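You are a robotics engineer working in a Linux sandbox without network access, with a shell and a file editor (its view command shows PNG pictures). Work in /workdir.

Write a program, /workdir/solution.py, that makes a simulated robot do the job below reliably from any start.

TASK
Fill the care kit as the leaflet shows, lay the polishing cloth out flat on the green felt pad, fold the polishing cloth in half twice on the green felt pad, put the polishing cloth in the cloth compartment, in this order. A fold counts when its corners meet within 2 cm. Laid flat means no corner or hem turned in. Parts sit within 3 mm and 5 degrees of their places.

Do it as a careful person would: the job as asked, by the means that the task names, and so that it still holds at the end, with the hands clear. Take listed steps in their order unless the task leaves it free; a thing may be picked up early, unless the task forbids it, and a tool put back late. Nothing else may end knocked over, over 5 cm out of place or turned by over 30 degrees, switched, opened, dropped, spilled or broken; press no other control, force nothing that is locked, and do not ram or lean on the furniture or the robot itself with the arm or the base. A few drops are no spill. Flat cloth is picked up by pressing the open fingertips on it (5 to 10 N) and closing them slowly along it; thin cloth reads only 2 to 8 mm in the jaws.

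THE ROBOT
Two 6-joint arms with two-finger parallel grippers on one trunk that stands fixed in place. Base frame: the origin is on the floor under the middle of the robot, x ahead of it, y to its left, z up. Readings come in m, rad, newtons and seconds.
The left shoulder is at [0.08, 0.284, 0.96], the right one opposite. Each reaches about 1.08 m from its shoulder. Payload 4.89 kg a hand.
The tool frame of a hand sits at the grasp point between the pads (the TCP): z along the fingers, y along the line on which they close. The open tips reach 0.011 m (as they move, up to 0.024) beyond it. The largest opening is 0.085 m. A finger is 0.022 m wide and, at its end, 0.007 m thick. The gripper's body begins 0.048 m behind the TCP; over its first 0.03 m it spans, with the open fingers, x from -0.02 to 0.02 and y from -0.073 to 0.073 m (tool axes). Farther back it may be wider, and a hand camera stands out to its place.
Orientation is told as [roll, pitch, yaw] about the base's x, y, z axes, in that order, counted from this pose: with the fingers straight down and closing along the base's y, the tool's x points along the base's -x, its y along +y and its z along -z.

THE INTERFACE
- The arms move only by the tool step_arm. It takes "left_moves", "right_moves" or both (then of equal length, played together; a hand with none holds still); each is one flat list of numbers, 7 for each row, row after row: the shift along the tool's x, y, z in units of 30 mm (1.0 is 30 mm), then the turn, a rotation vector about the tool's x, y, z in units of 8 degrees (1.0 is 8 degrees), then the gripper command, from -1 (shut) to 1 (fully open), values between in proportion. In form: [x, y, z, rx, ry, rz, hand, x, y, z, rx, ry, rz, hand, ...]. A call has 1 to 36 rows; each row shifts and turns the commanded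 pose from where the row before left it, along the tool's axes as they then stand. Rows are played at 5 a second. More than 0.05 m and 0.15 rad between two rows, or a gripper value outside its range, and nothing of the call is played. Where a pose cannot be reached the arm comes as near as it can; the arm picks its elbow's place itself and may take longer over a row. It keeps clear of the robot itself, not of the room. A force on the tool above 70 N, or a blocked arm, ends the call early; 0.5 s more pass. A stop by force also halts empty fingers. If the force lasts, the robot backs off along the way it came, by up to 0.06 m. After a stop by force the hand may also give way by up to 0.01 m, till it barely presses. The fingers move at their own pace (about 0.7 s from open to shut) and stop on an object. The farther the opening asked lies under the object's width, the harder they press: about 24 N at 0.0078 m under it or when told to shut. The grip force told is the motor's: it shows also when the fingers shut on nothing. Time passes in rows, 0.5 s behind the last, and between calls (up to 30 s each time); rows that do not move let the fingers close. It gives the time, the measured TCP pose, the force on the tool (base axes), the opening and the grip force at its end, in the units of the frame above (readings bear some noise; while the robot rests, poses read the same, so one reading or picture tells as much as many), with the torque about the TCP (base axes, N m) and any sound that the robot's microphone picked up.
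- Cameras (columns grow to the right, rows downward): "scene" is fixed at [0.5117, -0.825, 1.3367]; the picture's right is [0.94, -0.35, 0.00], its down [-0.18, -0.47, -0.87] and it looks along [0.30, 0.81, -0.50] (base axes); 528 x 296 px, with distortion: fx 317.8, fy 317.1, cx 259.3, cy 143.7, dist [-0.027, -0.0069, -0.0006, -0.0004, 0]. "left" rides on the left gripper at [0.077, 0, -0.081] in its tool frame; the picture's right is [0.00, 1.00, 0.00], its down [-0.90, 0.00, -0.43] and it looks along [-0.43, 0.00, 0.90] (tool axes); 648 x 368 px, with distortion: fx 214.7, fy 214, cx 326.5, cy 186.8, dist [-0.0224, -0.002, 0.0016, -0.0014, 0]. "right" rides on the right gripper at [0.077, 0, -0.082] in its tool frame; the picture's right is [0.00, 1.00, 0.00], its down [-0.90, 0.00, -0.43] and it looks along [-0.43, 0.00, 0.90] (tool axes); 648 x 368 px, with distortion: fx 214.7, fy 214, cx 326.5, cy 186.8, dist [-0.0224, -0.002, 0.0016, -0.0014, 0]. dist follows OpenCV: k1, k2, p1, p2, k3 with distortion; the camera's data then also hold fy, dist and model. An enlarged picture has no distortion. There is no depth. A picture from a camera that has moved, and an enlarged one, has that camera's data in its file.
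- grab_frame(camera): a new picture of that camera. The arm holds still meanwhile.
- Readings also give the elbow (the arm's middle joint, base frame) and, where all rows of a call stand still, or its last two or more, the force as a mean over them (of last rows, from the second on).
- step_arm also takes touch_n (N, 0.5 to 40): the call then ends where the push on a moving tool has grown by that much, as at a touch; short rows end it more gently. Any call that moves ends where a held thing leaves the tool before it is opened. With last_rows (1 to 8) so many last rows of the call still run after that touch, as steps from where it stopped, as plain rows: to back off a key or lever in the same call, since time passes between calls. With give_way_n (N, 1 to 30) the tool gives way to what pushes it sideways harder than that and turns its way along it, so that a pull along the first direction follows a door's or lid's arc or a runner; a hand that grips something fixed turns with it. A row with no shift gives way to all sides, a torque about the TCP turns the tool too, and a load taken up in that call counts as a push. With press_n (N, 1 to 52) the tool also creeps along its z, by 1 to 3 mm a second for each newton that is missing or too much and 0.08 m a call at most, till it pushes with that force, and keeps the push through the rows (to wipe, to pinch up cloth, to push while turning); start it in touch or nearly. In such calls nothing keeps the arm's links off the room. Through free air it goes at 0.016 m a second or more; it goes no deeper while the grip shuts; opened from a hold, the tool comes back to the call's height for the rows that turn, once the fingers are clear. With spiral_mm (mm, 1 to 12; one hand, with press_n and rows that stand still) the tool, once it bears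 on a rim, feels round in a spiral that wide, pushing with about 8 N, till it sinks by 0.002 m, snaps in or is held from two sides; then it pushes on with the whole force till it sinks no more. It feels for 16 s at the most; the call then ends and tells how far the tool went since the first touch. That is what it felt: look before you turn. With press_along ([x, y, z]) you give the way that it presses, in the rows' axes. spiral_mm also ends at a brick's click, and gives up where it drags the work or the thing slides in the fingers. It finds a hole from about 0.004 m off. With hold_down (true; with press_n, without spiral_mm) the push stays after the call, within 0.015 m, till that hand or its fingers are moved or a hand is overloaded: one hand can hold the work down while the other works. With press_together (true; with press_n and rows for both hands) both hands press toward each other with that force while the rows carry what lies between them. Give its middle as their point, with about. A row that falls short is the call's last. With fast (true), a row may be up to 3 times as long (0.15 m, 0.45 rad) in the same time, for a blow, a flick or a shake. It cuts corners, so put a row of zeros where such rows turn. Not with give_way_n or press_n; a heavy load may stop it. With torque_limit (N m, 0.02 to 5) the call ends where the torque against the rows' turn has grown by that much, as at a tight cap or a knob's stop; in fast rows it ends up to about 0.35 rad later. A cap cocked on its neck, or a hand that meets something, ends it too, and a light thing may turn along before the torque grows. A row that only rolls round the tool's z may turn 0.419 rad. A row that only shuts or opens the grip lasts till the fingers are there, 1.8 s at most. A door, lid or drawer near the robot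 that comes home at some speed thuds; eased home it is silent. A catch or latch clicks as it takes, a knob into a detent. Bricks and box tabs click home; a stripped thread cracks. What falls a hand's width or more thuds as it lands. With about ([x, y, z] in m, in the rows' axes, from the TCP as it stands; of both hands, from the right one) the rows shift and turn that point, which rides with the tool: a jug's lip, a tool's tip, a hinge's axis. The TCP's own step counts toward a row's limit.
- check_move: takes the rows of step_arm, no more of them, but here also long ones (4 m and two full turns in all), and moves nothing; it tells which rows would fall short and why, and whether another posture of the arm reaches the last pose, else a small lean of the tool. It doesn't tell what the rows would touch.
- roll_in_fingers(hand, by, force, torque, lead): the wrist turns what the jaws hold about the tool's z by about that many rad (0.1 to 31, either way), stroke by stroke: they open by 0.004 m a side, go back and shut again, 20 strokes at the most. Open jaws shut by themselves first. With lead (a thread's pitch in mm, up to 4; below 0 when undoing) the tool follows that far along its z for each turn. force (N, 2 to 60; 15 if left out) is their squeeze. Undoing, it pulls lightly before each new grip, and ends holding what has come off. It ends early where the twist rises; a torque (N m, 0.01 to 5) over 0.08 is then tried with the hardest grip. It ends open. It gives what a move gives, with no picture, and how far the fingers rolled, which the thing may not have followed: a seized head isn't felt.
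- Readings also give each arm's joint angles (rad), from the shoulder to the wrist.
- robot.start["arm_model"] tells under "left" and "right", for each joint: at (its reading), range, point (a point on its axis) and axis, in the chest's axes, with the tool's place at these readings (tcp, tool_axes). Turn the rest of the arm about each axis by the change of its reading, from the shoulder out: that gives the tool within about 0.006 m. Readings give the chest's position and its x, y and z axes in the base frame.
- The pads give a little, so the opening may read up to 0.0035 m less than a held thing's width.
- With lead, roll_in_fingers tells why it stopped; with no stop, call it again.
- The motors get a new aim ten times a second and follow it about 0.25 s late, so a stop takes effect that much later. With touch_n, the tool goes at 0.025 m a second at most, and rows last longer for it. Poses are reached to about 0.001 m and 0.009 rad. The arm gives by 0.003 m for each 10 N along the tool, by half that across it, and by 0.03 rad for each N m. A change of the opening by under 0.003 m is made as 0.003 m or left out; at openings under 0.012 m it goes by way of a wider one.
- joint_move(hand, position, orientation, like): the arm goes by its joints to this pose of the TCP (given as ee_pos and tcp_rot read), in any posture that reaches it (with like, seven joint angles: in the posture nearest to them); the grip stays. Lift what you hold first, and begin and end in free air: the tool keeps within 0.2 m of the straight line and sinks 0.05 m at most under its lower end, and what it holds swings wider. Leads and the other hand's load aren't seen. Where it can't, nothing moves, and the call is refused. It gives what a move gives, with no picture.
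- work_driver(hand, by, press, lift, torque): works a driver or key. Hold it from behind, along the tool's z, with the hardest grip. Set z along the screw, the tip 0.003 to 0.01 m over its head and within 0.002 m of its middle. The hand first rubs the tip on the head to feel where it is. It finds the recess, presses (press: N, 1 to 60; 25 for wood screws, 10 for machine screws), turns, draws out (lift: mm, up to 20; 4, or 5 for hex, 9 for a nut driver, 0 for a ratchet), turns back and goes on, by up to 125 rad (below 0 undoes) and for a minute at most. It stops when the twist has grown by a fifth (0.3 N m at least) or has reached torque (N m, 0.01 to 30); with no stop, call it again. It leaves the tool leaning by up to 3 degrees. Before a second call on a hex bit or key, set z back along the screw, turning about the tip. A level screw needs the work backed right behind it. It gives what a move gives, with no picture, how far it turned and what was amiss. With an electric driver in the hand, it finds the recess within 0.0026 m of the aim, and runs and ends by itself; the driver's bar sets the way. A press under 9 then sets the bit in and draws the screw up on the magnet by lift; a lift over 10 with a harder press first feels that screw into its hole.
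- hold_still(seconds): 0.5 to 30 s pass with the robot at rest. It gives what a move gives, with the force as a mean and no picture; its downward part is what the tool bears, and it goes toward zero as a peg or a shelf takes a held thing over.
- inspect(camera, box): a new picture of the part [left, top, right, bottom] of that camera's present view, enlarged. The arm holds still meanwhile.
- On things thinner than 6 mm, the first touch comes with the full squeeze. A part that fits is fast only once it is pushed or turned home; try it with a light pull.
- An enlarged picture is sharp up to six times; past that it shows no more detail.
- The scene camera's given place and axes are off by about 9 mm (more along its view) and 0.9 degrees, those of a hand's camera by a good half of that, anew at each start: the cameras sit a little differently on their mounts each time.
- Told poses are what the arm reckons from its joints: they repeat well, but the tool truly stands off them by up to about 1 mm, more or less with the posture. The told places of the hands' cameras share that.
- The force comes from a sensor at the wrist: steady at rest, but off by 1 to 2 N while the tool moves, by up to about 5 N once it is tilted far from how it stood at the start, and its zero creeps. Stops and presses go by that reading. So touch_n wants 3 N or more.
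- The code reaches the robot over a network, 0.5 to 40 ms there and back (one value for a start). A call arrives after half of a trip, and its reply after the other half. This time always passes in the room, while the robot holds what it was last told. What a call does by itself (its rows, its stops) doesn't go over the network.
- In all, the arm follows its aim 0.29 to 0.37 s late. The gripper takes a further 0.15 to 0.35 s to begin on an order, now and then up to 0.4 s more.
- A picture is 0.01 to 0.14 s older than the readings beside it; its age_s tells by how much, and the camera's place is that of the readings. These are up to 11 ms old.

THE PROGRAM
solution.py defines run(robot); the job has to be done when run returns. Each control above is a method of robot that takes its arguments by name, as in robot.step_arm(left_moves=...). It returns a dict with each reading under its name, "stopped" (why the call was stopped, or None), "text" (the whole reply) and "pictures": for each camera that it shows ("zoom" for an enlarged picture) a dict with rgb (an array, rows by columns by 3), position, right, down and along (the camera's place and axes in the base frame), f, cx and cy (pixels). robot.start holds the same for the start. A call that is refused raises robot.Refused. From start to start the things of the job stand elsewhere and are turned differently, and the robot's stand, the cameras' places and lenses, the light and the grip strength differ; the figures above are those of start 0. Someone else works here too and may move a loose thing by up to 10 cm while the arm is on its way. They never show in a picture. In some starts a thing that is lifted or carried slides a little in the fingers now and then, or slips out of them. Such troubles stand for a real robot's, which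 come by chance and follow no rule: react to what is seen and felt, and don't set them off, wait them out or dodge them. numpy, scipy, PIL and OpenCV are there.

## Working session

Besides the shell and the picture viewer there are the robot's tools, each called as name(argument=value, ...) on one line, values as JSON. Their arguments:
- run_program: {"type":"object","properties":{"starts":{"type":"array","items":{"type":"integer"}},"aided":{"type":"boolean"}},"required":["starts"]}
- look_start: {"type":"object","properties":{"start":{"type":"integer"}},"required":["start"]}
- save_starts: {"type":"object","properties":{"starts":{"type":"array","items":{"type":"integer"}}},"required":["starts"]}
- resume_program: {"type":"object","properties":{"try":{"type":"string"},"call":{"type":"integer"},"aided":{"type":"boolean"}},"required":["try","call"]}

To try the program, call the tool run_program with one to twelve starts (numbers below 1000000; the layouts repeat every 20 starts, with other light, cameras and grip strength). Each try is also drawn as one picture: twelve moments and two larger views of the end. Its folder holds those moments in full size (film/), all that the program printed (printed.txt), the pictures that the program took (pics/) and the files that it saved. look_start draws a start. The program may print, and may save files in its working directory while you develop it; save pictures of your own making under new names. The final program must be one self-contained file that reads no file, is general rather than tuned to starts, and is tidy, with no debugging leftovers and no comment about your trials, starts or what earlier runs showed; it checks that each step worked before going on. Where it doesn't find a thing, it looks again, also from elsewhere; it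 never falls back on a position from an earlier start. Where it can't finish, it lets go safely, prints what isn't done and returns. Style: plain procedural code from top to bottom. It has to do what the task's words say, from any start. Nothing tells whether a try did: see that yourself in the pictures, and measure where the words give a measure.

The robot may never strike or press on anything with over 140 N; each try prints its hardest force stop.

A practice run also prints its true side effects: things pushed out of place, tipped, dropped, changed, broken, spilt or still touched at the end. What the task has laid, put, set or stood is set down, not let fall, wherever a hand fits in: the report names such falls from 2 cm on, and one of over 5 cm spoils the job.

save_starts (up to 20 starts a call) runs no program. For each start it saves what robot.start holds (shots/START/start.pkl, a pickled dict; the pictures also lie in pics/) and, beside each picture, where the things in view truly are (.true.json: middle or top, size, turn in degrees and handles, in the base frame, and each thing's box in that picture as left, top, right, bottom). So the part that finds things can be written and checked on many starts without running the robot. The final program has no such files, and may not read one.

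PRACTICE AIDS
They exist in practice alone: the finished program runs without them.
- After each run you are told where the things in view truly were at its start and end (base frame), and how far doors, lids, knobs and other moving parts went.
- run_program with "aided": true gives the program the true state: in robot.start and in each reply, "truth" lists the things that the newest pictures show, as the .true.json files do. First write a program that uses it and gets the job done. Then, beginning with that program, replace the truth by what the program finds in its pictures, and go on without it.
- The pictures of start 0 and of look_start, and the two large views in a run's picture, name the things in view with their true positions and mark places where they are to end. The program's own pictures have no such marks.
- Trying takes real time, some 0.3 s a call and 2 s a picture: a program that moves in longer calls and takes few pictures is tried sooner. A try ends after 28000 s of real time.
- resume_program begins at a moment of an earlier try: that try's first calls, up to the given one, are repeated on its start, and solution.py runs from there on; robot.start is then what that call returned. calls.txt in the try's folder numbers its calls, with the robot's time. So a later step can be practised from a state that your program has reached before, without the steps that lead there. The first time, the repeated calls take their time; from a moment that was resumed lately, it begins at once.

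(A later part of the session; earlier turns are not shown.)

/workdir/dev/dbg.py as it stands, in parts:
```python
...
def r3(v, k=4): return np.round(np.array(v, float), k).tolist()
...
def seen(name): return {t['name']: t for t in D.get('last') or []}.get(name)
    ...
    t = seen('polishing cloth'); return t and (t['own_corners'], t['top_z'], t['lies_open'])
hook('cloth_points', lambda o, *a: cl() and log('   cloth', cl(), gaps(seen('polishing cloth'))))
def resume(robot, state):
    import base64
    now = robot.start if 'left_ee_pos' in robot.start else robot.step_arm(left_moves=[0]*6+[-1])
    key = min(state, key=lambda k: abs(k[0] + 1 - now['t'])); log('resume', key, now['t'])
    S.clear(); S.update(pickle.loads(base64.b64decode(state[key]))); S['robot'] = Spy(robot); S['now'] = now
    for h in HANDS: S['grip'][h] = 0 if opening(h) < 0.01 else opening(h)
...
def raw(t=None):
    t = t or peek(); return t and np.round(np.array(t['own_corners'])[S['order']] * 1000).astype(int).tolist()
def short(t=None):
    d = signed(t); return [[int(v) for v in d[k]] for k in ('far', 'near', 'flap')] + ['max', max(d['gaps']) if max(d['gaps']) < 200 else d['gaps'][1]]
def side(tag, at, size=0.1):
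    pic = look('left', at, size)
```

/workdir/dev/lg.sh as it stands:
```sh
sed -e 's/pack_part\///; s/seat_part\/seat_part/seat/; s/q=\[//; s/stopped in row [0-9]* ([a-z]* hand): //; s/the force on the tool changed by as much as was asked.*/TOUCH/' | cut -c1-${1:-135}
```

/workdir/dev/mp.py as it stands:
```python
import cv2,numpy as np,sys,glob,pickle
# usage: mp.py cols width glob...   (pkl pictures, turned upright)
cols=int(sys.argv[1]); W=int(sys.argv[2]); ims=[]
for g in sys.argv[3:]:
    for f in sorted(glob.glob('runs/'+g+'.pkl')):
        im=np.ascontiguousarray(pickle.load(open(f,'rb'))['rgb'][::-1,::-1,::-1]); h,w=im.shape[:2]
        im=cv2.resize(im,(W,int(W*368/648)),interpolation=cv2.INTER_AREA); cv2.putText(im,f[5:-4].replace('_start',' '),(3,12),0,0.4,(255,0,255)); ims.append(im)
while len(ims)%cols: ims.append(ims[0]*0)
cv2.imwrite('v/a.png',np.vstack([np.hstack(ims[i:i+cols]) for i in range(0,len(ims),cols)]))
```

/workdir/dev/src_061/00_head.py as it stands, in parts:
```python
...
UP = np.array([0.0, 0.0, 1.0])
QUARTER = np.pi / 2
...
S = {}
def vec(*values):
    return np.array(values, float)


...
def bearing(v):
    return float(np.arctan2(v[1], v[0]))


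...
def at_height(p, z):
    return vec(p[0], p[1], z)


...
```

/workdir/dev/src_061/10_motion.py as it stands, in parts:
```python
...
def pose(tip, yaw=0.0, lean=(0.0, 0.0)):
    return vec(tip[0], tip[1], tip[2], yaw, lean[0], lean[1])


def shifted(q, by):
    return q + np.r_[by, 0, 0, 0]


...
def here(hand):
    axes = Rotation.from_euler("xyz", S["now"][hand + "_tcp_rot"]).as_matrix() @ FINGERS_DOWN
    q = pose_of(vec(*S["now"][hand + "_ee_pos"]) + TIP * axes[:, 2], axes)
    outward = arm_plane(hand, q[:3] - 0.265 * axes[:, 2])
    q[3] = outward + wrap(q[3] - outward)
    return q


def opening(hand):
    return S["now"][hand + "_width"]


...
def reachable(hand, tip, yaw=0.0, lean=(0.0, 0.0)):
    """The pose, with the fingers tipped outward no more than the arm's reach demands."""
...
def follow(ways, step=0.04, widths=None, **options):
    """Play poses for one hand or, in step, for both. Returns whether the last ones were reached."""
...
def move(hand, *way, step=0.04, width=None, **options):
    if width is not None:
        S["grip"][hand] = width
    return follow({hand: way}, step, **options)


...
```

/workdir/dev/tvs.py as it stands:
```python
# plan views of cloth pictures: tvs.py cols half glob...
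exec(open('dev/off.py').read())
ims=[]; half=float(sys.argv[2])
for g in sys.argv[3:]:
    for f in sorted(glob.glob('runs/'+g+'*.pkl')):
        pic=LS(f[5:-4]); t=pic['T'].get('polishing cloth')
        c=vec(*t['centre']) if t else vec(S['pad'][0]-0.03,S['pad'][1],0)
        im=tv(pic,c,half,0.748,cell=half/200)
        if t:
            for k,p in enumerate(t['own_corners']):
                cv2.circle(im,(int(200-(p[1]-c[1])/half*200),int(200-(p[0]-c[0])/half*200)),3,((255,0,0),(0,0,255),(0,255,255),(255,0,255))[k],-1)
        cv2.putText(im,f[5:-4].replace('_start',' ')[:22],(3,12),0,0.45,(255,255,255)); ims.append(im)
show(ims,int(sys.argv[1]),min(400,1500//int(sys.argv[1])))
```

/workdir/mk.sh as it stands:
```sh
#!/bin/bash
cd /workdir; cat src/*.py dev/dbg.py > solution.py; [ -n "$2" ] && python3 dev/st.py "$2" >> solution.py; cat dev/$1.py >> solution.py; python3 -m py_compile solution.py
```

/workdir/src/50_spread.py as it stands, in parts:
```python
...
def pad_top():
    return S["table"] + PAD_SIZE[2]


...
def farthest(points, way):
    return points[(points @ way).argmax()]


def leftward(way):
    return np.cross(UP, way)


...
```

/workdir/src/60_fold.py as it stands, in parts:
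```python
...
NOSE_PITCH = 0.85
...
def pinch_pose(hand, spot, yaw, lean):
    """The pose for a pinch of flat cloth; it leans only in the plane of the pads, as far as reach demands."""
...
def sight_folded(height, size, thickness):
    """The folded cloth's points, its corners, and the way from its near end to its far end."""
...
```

View /workdir/v/a.png

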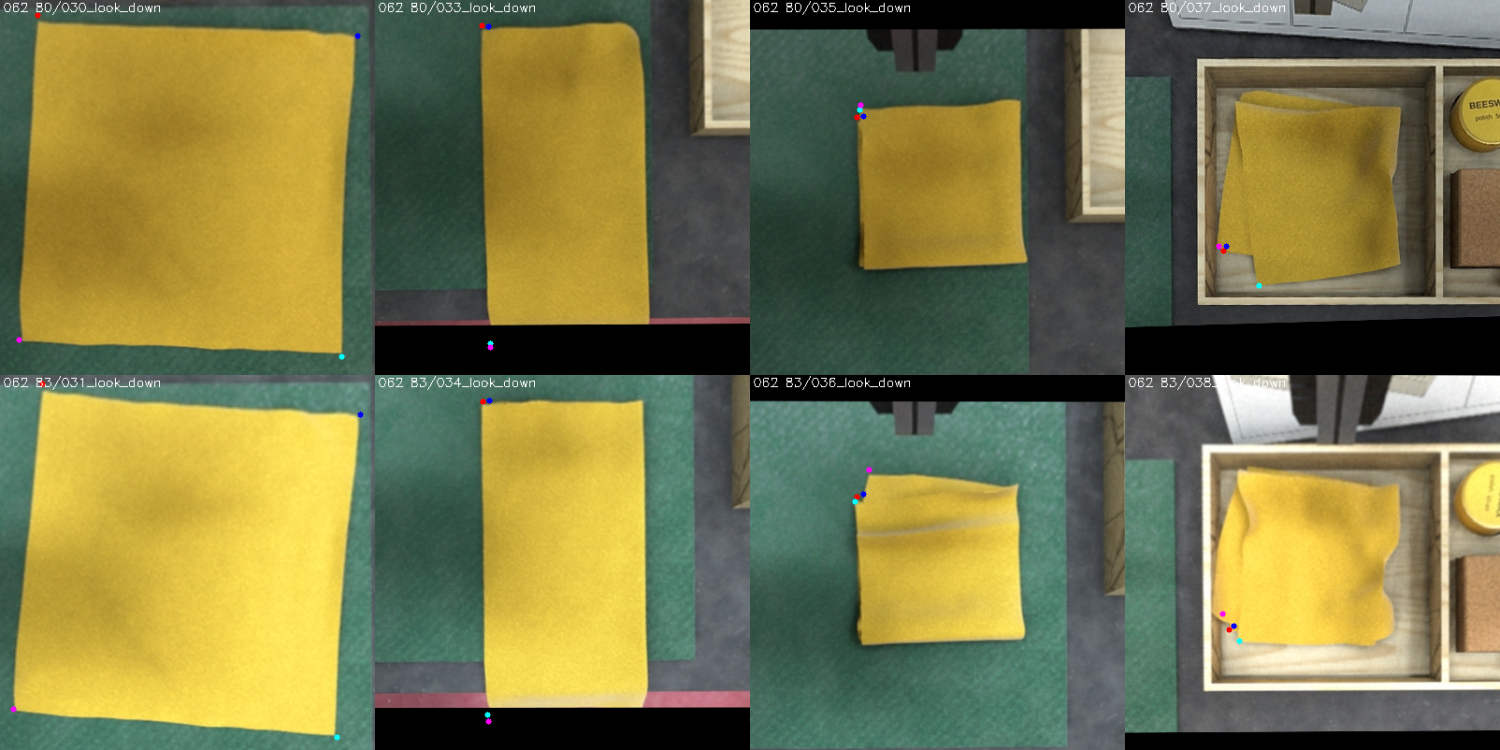

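```bash
cd /workdir
grep STATE runs/062_start8[03]/log.txt; cat dev/st.py dev/v.sh; sed -n '/STATE strip/,/STATE packet/p' runs/062_start83/log.txt | dev/lg.sh 170; sed -n '/STATE packet/,$p' runs/062_start80/log.txt | dev/lg.sh 170
```

```text
runs/062_start80/log.txt:STATE survey 17
runs/062_start80/log.txt:STATE kit 119
runs/062_start80/log.txt:STATE flat 154
runs/062_start80/log.txt:STATE strip 170
runs/062_start80/log.txt:STATE packet 180
runs/062_start83/log.txt:STATE survey 17
runs/062_start83/log.txt:STATE kit 126
runs/062_start83/log.txt:STATE flat 160
runs/062_start83/log.txt:STATE strip 176
runs/062_start83/log.txt:STATE packet 186
import sys,glob,pickle,base64,re,os
out={}
for g in sys.argv[1].split():
    for f in glob.glob('runs/'+g):
        tag=os.path.basename(f)[:-6]; log=open(os.path.dirname(f)+'/log.txt').read()
        head=log[:log.index('STATE '+tag)]
        t=float(re.findall(r' t=([\d.]+) ',head)[-1]); s=pickle.load(open(f,'rb'))
        out[(t,round(float(s['pad'][0]),2),round(float(s['pad'][1]),2))]=base64.b64encode(pickle.dumps(s)).decode()
print('STATE =',out)
cd /workdir; sed "s/PARAMS/$1/" dev/r_stow.tpl > dev/r_stow.py; ./mk.sh r_stow "${2:-053_start41}/packet.state"
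STATE strip 176
   = strip True [0.266, 0.152] 0.975 [[-1, 6, 2], [-6, -1, 4], [-288, -2, -21], 'max', 7]
#177 t=293.6 grasp_hem/follow_hem l 0.6005, 0.1636, 0.7389, -1.6181, 1.0938, -0.1] F=[-0.5, -2.7, -2.0] w=0.0559  
#177 t=293.6 grasp_hem/follow_hem r 0.6023, 0.0597, 0.7392, 1.8315, 1.0221, 0.5011] F=[-1.0, 1.1, 0.7] w=0.0559  
#178 t=297.2 grasp_hem/follow_hem l 0.5832, 0.1621, 0.7488, -1.6223, 1.0906, -0.1142] F=[0.0, -3.0, -1.7] w=0.0019  
#178 t=297.2 grasp_hem/follow_hem r 0.5836, 0.0604, 0.7488, 1.8315, 1.0221, 0.5011] F=[0.8, 0.6, -0.2] w=0.0023  
   = hem True [0.0019, 0.0023]
#179 t=300.9 arch/follow_hem l 0.7353, 0.163, 0.8636, -1.5485, -0.1452, -0.1046] F=[0.1, 0.4, 0.0] w=0.0019  
#179 t=300.9 arch/follow_hem r 0.7381, 0.0601, 0.8628, 1.561, -0.1467, 0.3991] F=[-0.4, 0.3, -0.1] w=0.0023  
#180 PIC 035_far_hem left
   cloth ([[0.849, 0.184, 0.747], [0.852, 0.178, 0.744], [0.738, 0.176, 0.884], [0.74, 0.171, 0.888]], 0.888, 0.27) [7, 7, 177, 179, 181, 183]
#181 t=303.3 arch/follow_hem l 0.8172, 0.1633, 0.7619, -1.5559, 0.0034, -0.096] F=[-0.2, 0.1, 0.1] w=0.0019  
#181 t=303.3 arch/follow_hem r 0.8204, 0.0621, 0.7621, 1.583, -0.0049, 0.402] F=[-0.1, 0.3, -0.2] w=0.0023  
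#182 t=306.8 fold_again/follow_hem l 0.8462, 0.1649, 0.7895, -1.557, 0.0014, -0.104] F=[0.6, 0.2, -0.5] w=0.03  
#182 t=306.8 fold_again/follow_hem r 0.8493, 0.062, 0.7887, 1.5826, -0.0029, 0.402] F=[-0.5, 0.4, -1.0] w=0.0304  
#183 t=308.1 fold_again/follow_hem l 0.8158, 0.2027, 0.8739, -1.5481, 0.0002, -0.098] F=[0.1, 0.0, -0.3] w=0.03  
#183 t=308.1 fold_again/follow_hem r 0.8204, 0.0221, 0.874, 1.5886, -0.0099, 0.3959] F=[-0.8, 0.8, -0.4] w=0.0304  
#184 t=311.7 sight_folded/park r 0.5926, -0.3346, 0.9895, 0.0, 0.004, 0.007] F=[-0.1, 0.1, -0.8] w=0.0304  
#185 t=314.7 sight_folded/look_down l 0.7712, 0.1303, 0.9612, -0.004, 0.003, -0.002] F=[0.2, 0.4, -0.6] w=0.0  
#186 PIC 036_look_down left
   cloth ([[0.849, 0.184, 0.745], [0.852, 0.178, 0.744], [0.845, 0.185, 0.747], [0.874, 0.173, 0.744]], 0.761, 0.26) [5, 7, 10, 23, 27, 32]
   corners [[0.869, 0.173], [0.716, 0.179], [0.724, 0.032], [0.861, 0.039]] blunt 0.016 area 0.252
STATE packet 186
STATE packet 180
   = packet True [0.153, 0.153] 0.937 [[-1, 6, 0], [4, -1, -2], [8, 0, 1], 'max', 12]
#181 t=320.2 stow_cloth/park l 0.6426, 0.5742, 0.9916, -0.002, 0.002, 0.009] F=[0.2, -0.1, -0.2] w=0.0  
#182 t=322.5 view_tray/look_down r 0.922, -0.0969, 0.93, 0.0018, 0.147, 0.0519] F=[0.2, -0.3, 1.2] w=0.0  
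#183 PIC 036_look_down right
   tray True [0.9122, -0.1667, 0.7402, 0.0009] [('care kit tray', [0.912, -0.168, 0.757], -90.0)]
#184 t=327.5 stow_cloth/grasp_nose r 0.7736, 0.1188, 0.7599, -1.551, 0.8518, 0.0169] F=[-1.6, 0.5, 2.3] w=0.03  
#185 t=329.2 stow_cloth/grasp_nose r 0.7976, 0.1187, 0.7601, -1.55, 0.8518, 0.0177] F=[-1.4, 0.3, 1.4] w=0.03  
#186 t=331.1 stow_cloth/grasp_nose r 0.8071, 0.1191, 0.7562, -1.551, 0.8498, 0.0168] F=[-1.7, 0.1, 1.5] w=0.0021  
   = nose True 0.0021
#187 t=338.9 stow_cloth/draw_into_compartment r 0.912, -0.097, 0.7957, -0.0036, -0.0032, 0.602] F=[-0.7, -0.7, 2.1] w=0.0021  
#188 t=340.6 stow_cloth/draw_into_compartment r 0.9116, -0.1487, 0.7637, -0.0024, -0.0011, 0.405] F=[0.3, -0.7, 2.0] w=0.0021  
#189 t=343.3 stow_cloth/draw_into_compartment r 0.912, -0.1635, 0.8637, -0.002, 0.0008, 0.405] F=[0.2, -0.2, 1.5] w=0.0219  
#190 t=344.6 view_tray/look_down r 0.9231, -0.0969, 0.9297, 0.0071, 0.1677, 0.0616] F=[-0.4, -0.6, 0.6] w=0.0  
#191 PIC 037_look_down right
   tray True [0.9125, -0.1663, 0.7402, 0.0014] [('care kit tray', [0.912, -0.168, 0.757], -90.0)]
hook cloth_points TypeError("<lambda>() got an unexpected keyword argument 'in_tray'")
   = end True [[-4, 2, 1], [36, 37, 2], [-16, -12, 0], 'max', 52]
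#192 t=346.7 leave/park l 0.6429, 0.576, 0.99, -0.002, -0.0, -0.004] F=[0.6, 0.3, 0.5] w=0.0  
#193 t=349.2 leave/park r 0.6425, -0.2836, 0.9907, 0.0, 0.0, 0.005] F=[0.2, -0.2, 0.1] w=0.0  
```

```bash
cd /workdir && for d in runs/053_start4* runs/062_start8*; do echo $d; grep -B3 "STATE packet" $d/log.txt | grep -E "cloth|corners|PIC" | cut -c1-170;  grep -E "arch/" $d/log.txt | grep " l " | dev/lg.sh 90; grep -A1 "PIC.*\(far_hem\|fold_again\)" $d/log.txt | tail -1 | cut -c1-150; done
```

```text
runs/053_start41
#84 PIC 019_look_down left
   cloth ([[0.905, 0.196, 0.744], [0.907, 0.192, 0.744], [0.897, 0.196, 0.747], [0.906, 0.195, 0.747]], 0.762, 0.26) [3, 4, 4, 9, 9, 11]
   corners [[0.903, 0.195], [0.765, 0.193], [0.766, 0.048], [0.91, 0.05]] blunt 0.017 area 0.249
#77 t=163.6 arch/follow_hem l 0.7883, 0.1717, 0.8626, -1.5366, -0.148, -0.1055] F=[0.3, 0.
#79 t=166.2 arch/follow_hem l 0.8704, 0.1737, 0.7636, -1.5457, 0.0094, -0.0958] F=[2.0, -0
   cloth ([[0.906, 0.196, 0.748], [0.907, 0.192, 0.744], [0.79, 0.19, 0.877], [0.791, 0.19, 0.881]], 0.881, 0.28) [4, 6, 174, 176, 177, 180]
runs/053_start43
#78 PIC 018_look_down left
   cloth ([[0.858, 0.182, 0.744], [0.858, 0.177, 0.744], [0.852, 0.182, 0.747], [0.86, 0.178, 0.745]], 0.756, 0.27) [2, 5, 5, 7, 8, 9]
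   corners [[0.852, 0.181], [0.713, 0.183], [0.711, 0.038], [0.853, 0.035]] blunt 0.017 area 0.251
#71 t=152.1 arch/follow_hem l 0.7358, 0.1618, 0.8608, -1.5475, -0.1451, -0.1048] F=[0.5, 0
#73 t=154.6 arch/follow_hem l 0.8182, 0.1609, 0.7628, -1.5549, 0.0036, -0.099] F=[0.5, 0.2
   cloth ([[0.857, 0.184, 0.744], [0.858, 0.177, 0.744], [0.738, 0.18, 0.879], [0.738, 0.178, 0.88]], 0.88, 0.28) [2, 7, 180, 181, 181, 181]
runs/053_start44
#79 PIC 018_look_down left
   cloth ([[0.857, 0.185, 0.745], [0.86, 0.183, 0.744], [0.854, 0.184, 0.747], [0.859, 0.182, 0.746]], 0.754, 0.26) [2, 4, 4, 4, 5, 7]
   corners [[0.855, 0.185], [0.714, 0.183], [0.717, 0.038], [0.859, 0.041]] blunt 0.015 area 0.251
#72 t=158.7 arch/follow_hem l 0.7399, 0.1621, 0.8628, -1.5369, -0.1458, -0.1104] F=[0.0, -
#74 t=161.2 arch/follow_hem l 0.821, 0.1633, 0.7632, -1.546, 0.0025, -0.099] F=[0.4, -0.2,
   cloth ([[0.857, 0.185, 0.745], [0.86, 0.182, 0.744], [0.742, 0.18, 0.882], [0.742, 0.178, 0.881]], 0.882, 0.27) [2, 4, 178, 179, 181, 182]
runs/053_start45
#84 PIC 019_look_down left
   cloth ([[0.854, 0.184, 0.745], [0.857, 0.18, 0.744], [0.848, 0.185, 0.747], [0.856, 0.183, 0.746]], 0.76, 0.26) [2, 4, 5, 6, 8, 11]
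   corners [[0.853, 0.184], [0.715, 0.184], [0.715, 0.038], [0.859, 0.04]] blunt 0.016 area 0.25
#77 t=163.1 arch/follow_hem l 0.7364, 0.164, 0.8608, -1.5375, -0.1481, -0.1034] F=[0.4, 0.
#79 t=165.6 arch/follow_hem l 0.8186, 0.1642, 0.763, -1.555, 0.0017, -0.105] F=[1.8, 0.6, 
   cloth ([[0.854, 0.185, 0.745], [0.857, 0.18, 0.744], [0.738, 0.18, 0.875], [0.739, 0.181, 0.878]], 0.882, 0.28) [3, 6, 174, 176, 177, 179]
runs/053_start46
#80 PIC 019_look_down left
   cloth ([[0.855, 0.186, 0.745], [0.856, 0.181, 0.744], [0.851, 0.183, 0.747], [0.862, 0.179, 0.747]], 0.764, 0.27) [5, 5, 6, 7, 10, 12]
   corners [[0.862, 0.179], [0.716, 0.179], [0.717, 0.038], [0.861, 0.036]] blunt 0.02 area 0.251
#73 t=162.8 arch/follow_hem l 0.738, 0.1621, 0.8623, -1.5434, -0.1468, -0.1024] F=[-0.1, 0
#75 t=165.4 arch/follow_hem l 0.8196, 0.1633, 0.7628, -1.5529, 0.0028, -0.103] F=[-0.4, -0
   cloth ([[0.855, 0.186, 0.745], [0.856, 0.181, 0.744], [0.74, 0.178, 0.879], [0.741, 0.176, 0.882]], 0.882, 0.28) [4, 5, 177, 178, 179, 180]
runs/053_start48
#79 PIC 018_look_down left
   cloth ([[0.902, 0.164, 0.746], [0.896, 0.174, 0.744], [0.761, 0.114, 0.752], [0.897, 0.177, 0.745]], 0.774, 0.25) [3, 12, 14, 148, 150, 150]
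   corners [[0.895, 0.177], [0.75, 0.172], [0.763, 0.025], [0.898, 0.046]] blunt 0.028 area 0.249
#72 t=156.8 arch/follow_hem l 0.7781, 0.1555, 0.8562, -1.5325, -0.1455, -0.106] F=[0.0, 0.
#74 t=159.4 arch/follow_hem l 0.8559, 0.1552, 0.7611, -1.5411, 0.0009, -0.096] F=[0.0, -0.
   cloth ([[0.902, 0.159, 0.748], [0.896, 0.173, 0.744], [0.748, 0.061, 0.762], [0.777, 0.173, 0.873]], 0.873, 0.26) [16, 160, 176, 177, 183, 186]
runs/062_start80
#180 PIC 035_look_down left
   cloth ([[0.906, 0.197, 0.744], [0.907, 0.191, 0.744], [0.913, 0.194, 0.746], [0.917, 0.193, 0.744]], 0.759, 0.26) [5, 6, 7, 8, 10, 12]
   corners [[0.914, 0.192], [0.77, 0.193], [0.776, 0.042], [0.921, 0.049]] blunt 0.015 area 0.253
#173 t=301.7 arch/follow_hem l 0.7885, 0.1708, 0.8641, -1.5203, -0.1423, -0.1067] F=[0.5, 
#175 t=304.3 arch/follow_hem l 0.8748, 0.1725, 0.7652, -1.5308, 0.0071, -0.1028] F=[1.8, -
   cloth ([[0.906, 0.196, 0.744], [0.907, 0.191, 0.744], [0.791, 0.189, 0.882], [0.791, 0.188, 0.881]], 0.884, 0.28) [1, 5, 179, 180, 180, 180]
runs/062_start83
#186 PIC 036_look_down left
   cloth ([[0.849, 0.184, 0.745], [0.852, 0.178, 0.744], [0.845, 0.185, 0.747], [0.874, 0.173, 0.744]], 0.761, 0.26) [5, 7, 10, 23, 27, 32]
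   corners [[0.869, 0.173], [0.716, 0.179], [0.724, 0.032], [0.861, 0.039]] blunt 0.016 area 0.252
#179 t=300.9 arch/follow_hem l 0.7353, 0.163, 0.8636, -1.5485, -0.1452, -0.1046] F=[0.1, 0
#181 t=303.3 arch/follow_hem l 0.8172, 0.1633, 0.7619, -1.5559, 0.0034, -0.096] F=[-0.2, 0
   cloth ([[0.849, 0.184, 0.747], [0.852, 0.178, 0.744], [0.738, 0.176, 0.884], [0.74, 0.171, 0.888]], 0.888, 0.27) [7, 7, 177, 179, 181, 183]
```

```bash
cd /workdir && sed -i "s/hook('cloth_points', lambda o, \*a:/hook('cloth_points', lambda o, *a, **k:/" dev/dbg.py && cat > dev/x1.tpl <<'E'
def nose_of(points, along):
    across = leftward(along)
    middle = ((points @ across).max() + (points @ across).min()) / 2
    return at_height(farthest(points[np.abs(points @ across - middle) < 0.001], -along), pad_top())
def snap_(tag=''):
    side('a', AT, 0.17); print(tag, 'w', opening('right'), S['now']['right_wrist_force'], short(), r3(np.mean(raw(seen('polishing cloth')), 0), 0))
def v_now(nose, along):
    width = 0.03
    q = pose(nose + 0.026 * along + 0.0167 * UP, bearing(along) - QUARTER, NOSE_PITCH * along[:2])
    before = shifted(q, -0.025 * along)
    move("right", shifted(before, 0.12 * UP - 0.02 * along), shifted(before, 0.01 * UP), before, width=width); snap_()
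    move("right", q, step=0.005); snap_()
    follow({"right": [shifted(q, k * (0.01 * along - 0.004 * UP)) for k in (0.25, 0.5, 0.75, 1, 1, 1)]}, widths=width * vec(0.75, 0.5, 0.25, 0, 0, 0))
def v_slide(nose, along, back):
    q = pose(nose + back * along, bearing(along) - QUARTER)
    move('right', shifted(q, 0.1 * UP), shifted(q, 0.025 * UP), width=0); snap_()
    move('right', shifted(q, -0.005 * UP), step=0.004, touch_n=3); q = shifted(here('right'), -0.002 * UP); print(q[2])
    move('right', q, shifted(q, -0.02 * along), step=0.006); snap_()
    move('right', shifted(q, -0.06 * along), step=0.006)
def v_plough(nose, along, width, pitch, bite, z):
    """upper fingertip's inner edge stays at nose + bite, z"""
    close = np.cos(pitch) * along + np.sin(pitch) * UP
    def at(w, dz=0): return pose(nose + bite * along + (z + dz) * UP - w / 2 * close, bearing(along) - QUARTER, pitch * along[:2])
    move('right', at(width, 0.1), at(width, 0.015), width=width)
    move('right', at(width), step=0.004); snap_()
    ws = np.linspace(width, 0, 9)
    def low(w): 
        q = at(w); q[2] = max(q[2], pad_top() + (w / 2 + 0.007) * np.sin(pitch) - 0.001); return q
    follow({'right': [low(w) for w in ws[:5]]}, widths=ws[:5]); snap_()
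    follow({'right': [low(w) for w in (*ws[5:], 0, 0)]}, widths=(*ws[5:], 0, 0))
def run(robot):
    global AT
    resume(robot, STATE)
    p, c, along = sight_folded(0.22, 0.36, 0.005)
    move('left', pose(vec(c[1][0] + 0.05, c[1][1] + 0.08, 0.81), -1.57, (0, -1.1)))
    AT = c[1] + vec(0.04, 0, 0.02); nose = nose_of(p, along)
    PARAMS
    snap_('end')
    q = here('right')
    move('right', shifted(q, 0.043 * UP), shifted(q, 0.043 * UP - 0.04 * along), step=0.014); snap_('lifted')
E
cat > dev/x.sh <<'E'
#!/bin/bash
# x.sh template 'params' state
cd /workdir; python3 -c "
import sys; open('dev/r_x.py','w').write(open('dev/$1.tpl').read().replace('PARAMS', sys.argv[1]))" "$2"; ./mk.sh r_x "$3"
E
chmod +x dev/x.sh; dev/x.sh x1 'v_now(nose, along)' 062_start80/packet.state
```

```text
(no output)
```

resume_program(try="062_start80", call=180, aided=true)

```text
start 80: the program ran to its end; ended at 335 s after 12 calls; force stops 0; side effects: polishing cloth is still touched; picture: runs/063_start80/film.png
truly, at the start (base frame, m): cork block middle [0.742, -0.123, 0.755], turned 178.0 degrees; wax tin middle [0.687, -0.008, 0.756], turned -85.0 degrees; wax brush middle [0.757, -0.22, 0.77], turned -63.0 degrees; oil bottle middle [0.757, -0.307, 0.786], turned -105.0 degrees; yellow wax stick middle [0.7, -0.277, 0.771], turned -88.0 degrees; red wax stick middle [0.686, -0.15, 0.771], turned 168.0 degrees; black wax stick middle [0.776, -0.425, 0.771], turned 149.0 degrees; polishing cloth middle [0.948, 0.533, 0.757], its own corners [[0.846, 0.575, 0.741], [0.845, 0.498, 0.75], [1.034, 0.529, 0.741], [0.968, 0.628, 0.742]], 30% lying open; green felt pad top [0.845, 0.215, 0.743], turned -90.0 degrees; cloth compartment top [0.912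, -0.1, 0.746], turned -90.0 degrees
truly, at the end (base frame, m): cork block middle [0.882, -0.237, 0.761], turned 90.0 degrees; wax tin middle [0.969, -0.239, 0.762], turned -84.0 degrees; wax brush middle [0.971, -0.302, 0.776], turned -63.0 degrees; oil bottle middle [0.915, -0.302, 0.792], turned -104.0 degrees; yellow wax stick middle [0.835, -0.28, 0.777], turned -88.0 degrees; red wax stick middle [0.835, -0.318, 0.777], turned 168.0 degrees; black wax stick middle [0.869, -0.299, 0.777], turned 149.0 degrees; polishing cloth middle [0.813, 0.118, 0.762], its own corners [[0.878, 0.183, 0.745], [0.877, 0.178, 0.744], [0.859, 0.201, 0.744], [0.888, 0.179, 0.745]], 24% lying open; green felt pad top [0.845, 0.215, 0.743], turned -90.0 degrees; cloth compartment top [0.912, -0.098, 0.746], turned -90.0 degrees; care kit tray middle [0.912, -0.168, 0.757], turned -90.0 degrees
 w 0.03 [-0.7, -0.2, 3.3] [[-1, 6, 0], [4, -1, -2], [8, 0, 1], 'max', 12] [911.0, 194.0, 744.0]
 w 0.03 [-1.5, 0.4, 2.1] [[0, 5, 0], [4, -2, -1], [9, 0, 0], 'max', 12] [912.0, 194.0, 744.0]
end w 0.0015 [-2.1, -0.2, 1.7] [[1, 5, 1], [3, -2, -1], [10, 0, 0], 'max', 12] [918.0, 198.0, 744.0]
lifted w 0.0015 [-1.0, 0.4, 1.4] [[1, 5, 1], [29, -22, 1], [-4, 10, 0], 'max', 36] [876.0, 185.0, 744.0]
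```

```bash
cd /workdir; dev/x.sh x1 'v_slide(nose, along, 0.07)' 062_start80/packet.state
```

```text
(no output)
```

resume_program(try="062_start80", call=180, aided=true)

```text
start 80: the program ran to its end; ended at 336 s after 13 calls; force stops 0; side effects: none; picture: runs/064_start80/film.png
truly, at the start (base frame, m): cork block middle [0.742, -0.123, 0.755], turned 178.0 degrees; wax tin middle [0.687, -0.008, 0.756], turned -85.0 degrees; wax brush middle [0.757, -0.22, 0.77], turned -63.0 degrees; oil bottle middle [0.757, -0.307, 0.786], turned -105.0 degrees; yellow wax stick middle [0.7, -0.277, 0.771], turned -88.0 degrees; red wax stick middle [0.686, -0.15, 0.771], turned 168.0 degrees; black wax stick middle [0.776, -0.425, 0.771], turned 149.0 degrees; polishing cloth middle [0.948, 0.533, 0.757], its own corners [[0.846, 0.575, 0.741], [0.845, 0.498, 0.75], [1.034, 0.529, 0.741], [0.968, 0.628, 0.742]], 30% lying open; green felt pad top [0.845, 0.215, 0.743], turned -90.0 degrees; cloth compartment top [0.912, -0.1, 0.746], turned -90.0 degrees
truly, at the end (base frame, m): cork block middle [0.882, -0.237, 0.761], turned 90.0 degrees; wax tin middle [0.969, -0.239, 0.762], turned -84.0 degrees; wax brush middle [0.971, -0.302, 0.776], turned -63.0 degrees; oil bottle middle [0.915, -0.302, 0.792], turned -104.0 degrees; yellow wax stick middle [0.835, -0.28, 0.777], turned -88.0 degrees; red wax stick middle [0.835, -0.318, 0.777], turned 168.0 degrees; black wax stick middle [0.869, -0.299, 0.777], turned 149.0 degrees; polishing cloth middle [0.843, 0.124, 0.746], its own corners [[0.906, 0.197, 0.744], [0.907, 0.191, 0.744], [0.913, 0.194, 0.746], [0.917, 0.193, 0.744]], 26% lying open; green felt pad top [0.845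, 0.215, 0.743], turned -90.0 degrees; cloth compartment top [0.912, -0.098, 0.746], turned -90.0 degrees; care kit tray middle [0.912, -0.168, 0.757], turned -90.0 degrees
 w 0.0 [-0.1, 0.2, 0.1] [[-1, 6, 0], [4, -1, -2], [8, 0, 1], 'max', 12] [911.0, 194.0, 744.0]
0.827900563497699
 w 0.0 [0.6, -0.1, -0.6] [[-1, 6, 0], [4, -1, -2], [8, 0, 1], 'max', 12] [911.0, 194.0, 744.0]
end w 0.0 [0.4, 0.0, -0.1] [[-1, 6, 0], [4, -1, -2], [8, 0, 1], 'max', 12] [911.0, 194.0, 744.0]
lifted w 0.0 [0.2, -0.3, 0.2] [[-1, 6, 0], [4, -1, -2], [8, 0, 1], 'max', 12] [911.0, 194.0, 744.0]
```

```bash
cd /workdir; dev/x.sh x1 'v_plough(nose, along, 0.04, 0.15, 0.032, 0.005)' 062_start80/packet.state
```

```text
(no output)
```

resume_program(try="062_start80", call=180, aided=true)

```text
start 80: the program ran to its end; ended at 336 s after 13 calls; force stops 0; side effects: polishing cloth is still touched; picture: runs/065_start80/film.png
truly, at the start (base frame, m): cork block middle [0.742, -0.123, 0.755], turned 178.0 degrees; wax tin middle [0.687, -0.008, 0.756], turned -85.0 degrees; wax brush middle [0.757, -0.22, 0.77], turned -63.0 degrees; oil bottle middle [0.757, -0.307, 0.786], turned -105.0 degrees; yellow wax stick middle [0.7, -0.277, 0.771], turned -88.0 degrees; red wax stick middle [0.686, -0.15, 0.771], turned 168.0 degrees; black wax stick middle [0.776, -0.425, 0.771], turned 149.0 degrees; polishing cloth middle [0.948, 0.533, 0.757], its own corners [[0.846, 0.575, 0.741], [0.845, 0.498, 0.75], [1.034, 0.529, 0.741], [0.968, 0.628, 0.742]], 30% lying open; green felt pad top [0.845, 0.215, 0.743], turned -90.0 degrees; cloth compartment top [0.912, -0.1, 0.746], turned -90.0 degrees
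truly, at the end (base frame, m): cork block middle [0.882, -0.237, 0.761], turned 90.0 degrees; wax tin middle [0.969, -0.239, 0.762], turned -84.0 degrees; wax brush middle [0.971, -0.302, 0.776], turned -63.0 degrees; oil bottle middle [0.915, -0.302, 0.792], turned -104.0 degrees; yellow wax stick middle [0.835, -0.28, 0.777], turned -88.0 degrees; red wax stick middle [0.835, -0.318, 0.777], turned 168.0 degrees; black wax stick middle [0.869, -0.299, 0.777], turned 149.0 degrees; polishing cloth middle [0.813, 0.123, 0.76], its own corners [[0.875, 0.195, 0.745], [0.875, 0.19, 0.744], [0.868, 0.196, 0.747], [0.883, 0.19, 0.746]], 23% lying open; green felt pad top [0.845, 0.215, 0.743], turned -90.0 degrees; cloth compartment top [0.912, -0.098, 0.746], turned -90.0 degrees; care kit tray middle [0.912, -0.168, 0.757], turned -90.0 degrees
 w 0.0399 [0.4, -0.8, 3.5] [[-1, 6, 0], [4, -1, -2], [8, 0, 1], 'max', 12] [911.0, 194.0, 744.0]
 w 0.0189 [-2.7, 0.8, 3.9] [[-1, 6, 0], [4, -1, -1], [10, 0, 0], 'max', 13] [911.0, 194.0, 744.0]
end w 0.0105 [-0.4, 0.0, 0.0] [[0, 5, 1], [5, -1, -1], [10, -1, 0], 'max', 13] [920.0, 196.0, 744.0]
lifted w 0.0105 [0.1, 0.0, 0.4] [[0, 5, 1], [15, -6, -1], [0, 0, 2], 'max', 16] [875.0, 193.0, 746.0]
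```

```bash
cd /workdir; python3 dev/mp.py 5 380 '06[3-5]_start80/*side'
```

```text
(no output)
```

View /workdir/v/a.png

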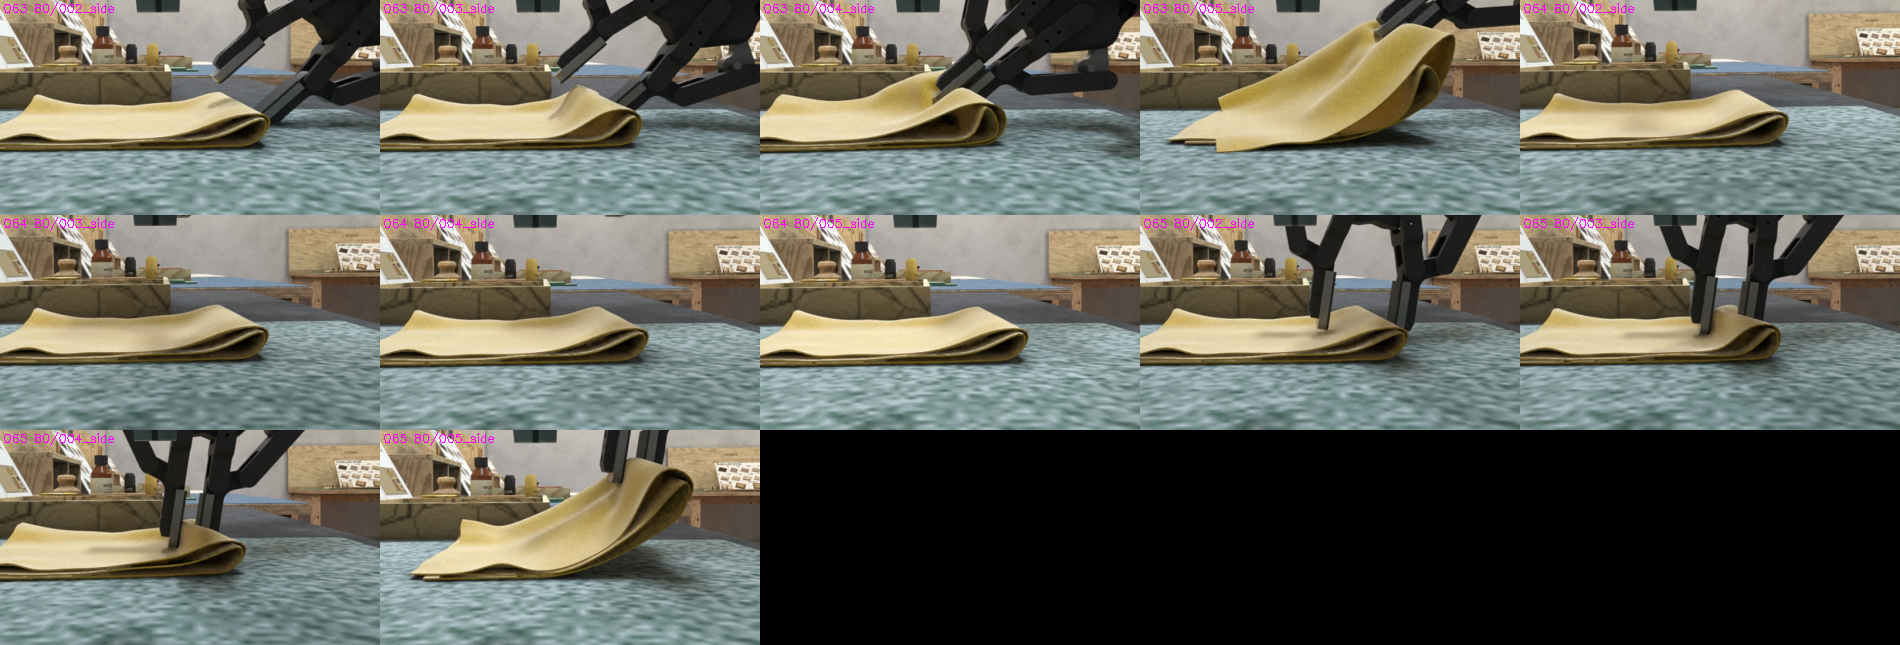

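```bash
cd /workdir && sed -i 's/q = pose(nose + back \* along, bearing(along) - QUARTER)/q = reachable("right", nose + back * along + 0.1 * UP, 0); q = shifted(q, -0.1 * UP)/' dev/x1.tpl && dev/x.sh x1 'v_slide(nose, along, 0.07)' 062_start80/packet.state
```

```text
(no output)
```

resume_program(try="062_start80", call=180, aided=true)

```text
start 80: the program ran to its end; ended at 335 s after 13 calls; force stops 0; side effects: none; picture: runs/066_start80/film.png
truly, at the start (base frame, m): cork block middle [0.742, -0.123, 0.755], turned 178.0 degrees; wax tin middle [0.687, -0.008, 0.756], turned -85.0 degrees; wax brush middle [0.757, -0.22, 0.77], turned -63.0 degrees; oil bottle middle [0.757, -0.307, 0.786], turned -105.0 degrees; yellow wax stick middle [0.7, -0.277, 0.771], turned -88.0 degrees; red wax stick middle [0.686, -0.15, 0.771], turned 168.0 degrees; black wax stick middle [0.776, -0.425, 0.771], turned 149.0 degrees; polishing cloth middle [0.948, 0.533, 0.757], its own corners [[0.846, 0.575, 0.741], [0.845, 0.498, 0.75], [1.034, 0.529, 0.741], [0.968, 0.628, 0.742]], 30% lying open; green felt pad top [0.845, 0.215, 0.743], turned -90.0 degrees; cloth compartment top [0.912, -0.1, 0.746], turned -90.0 degrees
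truly, at the end (base frame, m): cork block middle [0.882, -0.237, 0.761], turned 90.0 degrees; wax tin middle [0.969, -0.239, 0.762], turned -84.0 degrees; wax brush middle [0.971, -0.302, 0.776], turned -63.0 degrees; oil bottle middle [0.915, -0.302, 0.792], turned -104.0 degrees; yellow wax stick middle [0.835, -0.28, 0.777], turned -88.0 degrees; red wax stick middle [0.835, -0.318, 0.777], turned 168.0 degrees; black wax stick middle [0.869, -0.299, 0.777], turned 149.0 degrees; polishing cloth middle [0.804, 0.122, 0.747], its own corners [[0.865, 0.195, 0.744], [0.9, 0.182, 0.744], [0.854, 0.194, 0.747], [0.863, 0.19, 0.747]], 26% lying open; green felt pad top [0.845, 0.215, 0.743], turned -90.0 degrees; cloth compartment top [0.912, -0.098, 0.746], turned -90.0 degrees; care kit tray middle [0.912, -0.168, 0.757], turned -90.0 degrees
 w 0.0 [-0.3, 0.1, 1.2] [[-1, 6, 0], [4, -1, -2], [8, 0, 1], 'max', 12] [911.0, 194.0, 744.0]
0.7461596424046879
 w 0.0 [1.9, 0.5, 3.7] [[-4, 4, 1], [6, -2, 0], [-7, -2, 2], 'max', 12] [902.0, 192.0, 746.0]
end w 0.0 [3.2, -0.7, 6.3] [[-35, 12, 1], [7, -3, 0], [-24, 2, 2], 'max', 46] [870.0, 189.0, 746.0]
lifted w 0.0 [0.1, -0.1, 0.4] [[-35, 13, 0], [9, -4, 0], [-24, 4, 3], 'max', 48] [870.0, 190.0, 746.0]
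```

```bash
cd /workdir; cat runs/066_start80/log.txt | dev/lg.sh 150 | tail -12
```

```text
   cloth ([[0.906, 0.197, 0.744], [0.907, 0.191, 0.744], [0.913, 0.194, 0.746], [0.917, 0.193, 0.744]], 0.759, 0.26) [5, 6, 7, 8, 10, 12]
   corners [[0.912, 0.193], [0.77, 0.194], [0.775, 0.043], [0.922, 0.051]] blunt 0.018 area 0.253
#4 t=323.2  l 0.8203, 0.2736, 0.8096, -1.5714, -0.003, -1.099] F=[3.9, -3.0, 0.9] w=0.0  
#5 t=326.7 v_slide r 0.8434, 0.1187, 0.7675, -0.0046, 0.1659, 0.1122] F=[-0.3, 0.1, 1.2] w=0.0  
#6 PIC 002_side left
#7 t=328.8 v_slide r 0.8422, 0.1197, 0.7482, -0.0046, 0.1659, 0.1122] F=[-0.1, -0.1, 2.6] w=0.0 TOUCH
#8 t=330.5 v_slide r 0.8227, 0.1185, 0.748, -0.0064, 0.1701, 0.1108] F=[1.9, 0.5, 3.7] w=0.0  
#9 PIC 003_side left
#10 t=332.6 v_slide r 0.7836, 0.1181, 0.7476, -0.0005, 0.1664, 0.1129] F=[3.2, -0.7, 6.3] w=0.0  
#11 PIC 004_side left
#12 t=334.8  r 0.7423, 0.1166, 0.787, 0.0001, 0.1623, 0.111] F=[0.1, -0.1, 0.4] w=0.0  
#13 PIC 005_side left
```

```bash
cd /workdir
python3 - <<'E'
s=open('dev/x1.tpl').read()
s=s.replace('def run(robot):','''def v_along(p, c, along, inside, width, press=0.0033):
    across = leftward(along); left = (p @ across).max(); spot = nose_of(p, along); spot = spot + (left - 0.0735 - spot @ across) * across
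    far = (p[np.abs(p @ across - spot @ across) < 0.005] @ along).max(); print('len', far - spot @ along)
    q = pinch_pose('right', spot + inside * along, bearing(along), 0); print(r3(q))
    move('right', reachable('right', q[:3] + 0.1 * UP, q[3], q[4:]), shifted(q, 0.025 * UP), width=width); snap_()
    move('right', shifted(q, -0.01 * UP), step=0.004, touch_n=3); q = shifted(q, (here('right')[2] - q[2] - press) * UP); move('right', q); snap_()
    follow({'right': [q] * 8}, widths=[*np.linspace(width, 0, 7), 0])
def run(robot):''')
open('dev/x1.tpl','w').write(s)
E
dev/x.sh x1 'v_along(p, c, along, 0.0, 0.033)' 062_start80/packet.state
```

```text
(no output)
```

resume_program(try="062_start80", call=180, aided=true)

```text
start 80: the program ran to its end; ended at 359 s after 13 calls; force stops 0; side effects: none; picture: runs/067_start80/film.png
truly, at the start (base frame, m): cork block middle [0.742, -0.123, 0.755], turned 178.0 degrees; wax tin middle [0.687, -0.008, 0.756], turned -85.0 degrees; wax brush middle [0.757, -0.22, 0.77], turned -63.0 degrees; oil bottle middle [0.757, -0.307, 0.786], turned -105.0 degrees; yellow wax stick middle [0.7, -0.277, 0.771], turned -88.0 degrees; red wax stick middle [0.686, -0.15, 0.771], turned 168.0 degrees; black wax stick middle [0.776, -0.425, 0.771], turned 149.0 degrees; polishing cloth middle [0.948, 0.533, 0.757], its own corners [[0.846, 0.575, 0.741], [0.845, 0.498, 0.75], [1.034, 0.529, 0.741], [0.968, 0.628, 0.742]], 30% lying open; green felt pad top [0.845, 0.215, 0.743], turned -90.0 degrees; cloth compartment top [0.912, -0.1, 0.746], turned -90.0 degrees
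truly, at the end (base frame, m): cork block middle [0.882, -0.237, 0.761], turned 90.0 degrees; wax tin middle [0.969, -0.239, 0.762], turned -84.0 degrees; wax brush middle [0.971, -0.302, 0.776], turned -63.0 degrees; oil bottle middle [0.915, -0.302, 0.792], turned -104.0 degrees; yellow wax stick middle [0.835, -0.28, 0.777], turned -88.0 degrees; red wax stick middle [0.835, -0.318, 0.777], turned 168.0 degrees; black wax stick middle [0.869, -0.299, 0.777], turned 149.0 degrees; polishing cloth middle [0.842, 0.124, 0.746], its own corners [[0.906, 0.197, 0.744], [0.907, 0.191, 0.744], [0.91, 0.196, 0.746], [0.914, 0.194, 0.745]], 26% lying open; green felt pad top [0.845, 0.215, 0.743], turned -90.0 degrees; cloth compartment top [0.912, -0.098, 0.746], turned -90.0 degrees; care kit tray middle [0.912, -0.168, 0.757], turned -90.0 degrees
len 0.1452480567085056
[0.7712, 0.1227, 0.7432, 0.0242, 0.0, 0.0]
 w 0.0333 [0.2, 0.1, -0.2] [[-1, 6, 0], [4, -1, -2], [8, 0, 1], 'max', 12] [911.0, 194.0, 744.0]
 w 0.0333 [0.2, 0.0, 0.3] [[-1, 6, 0], [5, -1, -1], [6, 2, 2], 'max', 9] [910.0, 195.0, 745.0]
end w 0.0 [0.5, 0.7, 0.0] [[-1, 6, 0], [4, -1, -1], [6, 2, 2], 'max', 8] [909.0, 195.0, 745.0]
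lifted w 0.0 [0.9, -0.4, 0.8] [[-1, 6, 0], [4, -2, -1], [6, 1, 2], 'max', 9] [909.0, 194.0, 745.0]
```

```bash
cd /workdir; cat runs/067_start80/log.txt | dev/lg.sh 150 | tail -12; python3 dev/mp.py 4 450 '067_start80/*side'
```

```text
   cloth ([[0.906, 0.197, 0.744], [0.907, 0.191, 0.744], [0.913, 0.194, 0.746], [0.917, 0.193, 0.744]], 0.759, 0.26) [5, 6, 7, 8, 10, 12]
   corners [[0.912, 0.193], [0.77, 0.194], [0.775, 0.043], [0.922, 0.051]] blunt 0.018 area 0.253
#4 t=323.3  l 0.8207, 0.2743, 0.8095, -1.5682, 0.0017, -1.101] F=[3.6, -3.1, 0.7] w=0.0  
#5 t=326.8 v_along r 0.7724, 0.1217, 0.7666, 0.019, -0.0029, -0.0051] F=[0.2, 0.1, -0.2] w=0.0333  
#6 PIC 002_side left
#7 t=328.6 v_along r 0.7719, 0.1218, 0.7541, 0.019, -0.0029, -0.0051] F=[-0.3, 0.3, -0.3] w=0.0333 TOUCH
#8 t=329.5 v_along r 0.7713, 0.1227, 0.751, 0.028, 0.003, 0.0001] F=[0.2, 0.0, 0.3] w=0.0333  
#9 PIC 003_side left
#10 t=356.3 v_along r 0.7713, 0.1228, 0.7512, 0.028, -0.0012, 0.007] F=[0.5, 0.7, 0.0] w=0.0  
#11 PIC 004_side left
#12 t=358.5  r 0.732, 0.1228, 0.7937, 0.028, -0.0002, 0.007] F=[0.9, -0.4, 0.8] w=0.0  
#13 PIC 005_side left
```

View /workdir/v/a.png

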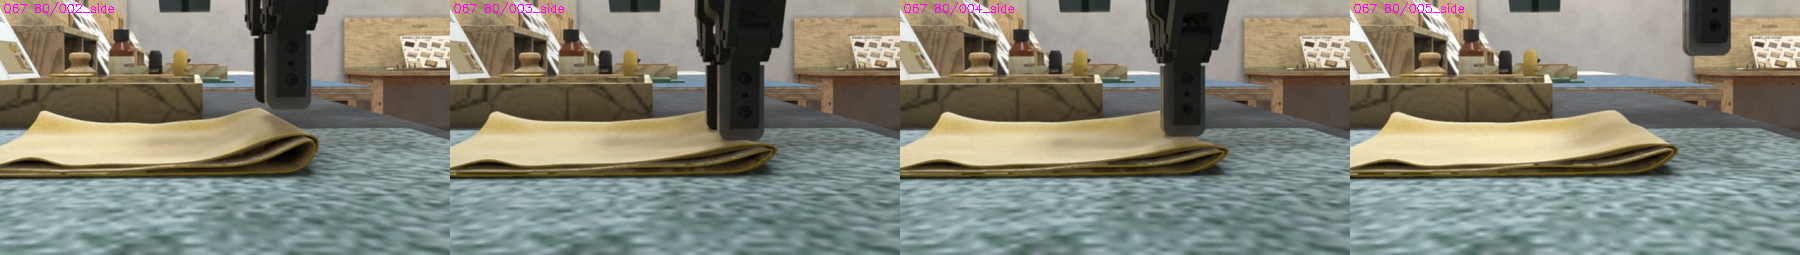

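```bash
cd /workdir && python3 - <<'E'
s=open('dev/x1.tpl').read()
s=s.replace("""    move('right', shifted(q, -0.01 * UP), step=0.004, touch_n=3); q = shifted(q, (here('right')[2] - q[2] - press) * UP); move('right', q); snap_()""","""    move('right', shifted(q, 0.004 * UP), step=0.003)
    move('right', shifted(q, -0.01 * UP), step=0.002, touch_n=3); print('touch', here('right')[2]); q = shifted(q, (here('right')[2] - q[2] - press) * UP); move('right', q); snap_()""")
open('dev/x1.tpl','w').write(s)
E
dev/x.sh x1 'v_along(p, c, along, 0.0, 0.033)' 062_start80/packet.state
```

```text
(no output)
```

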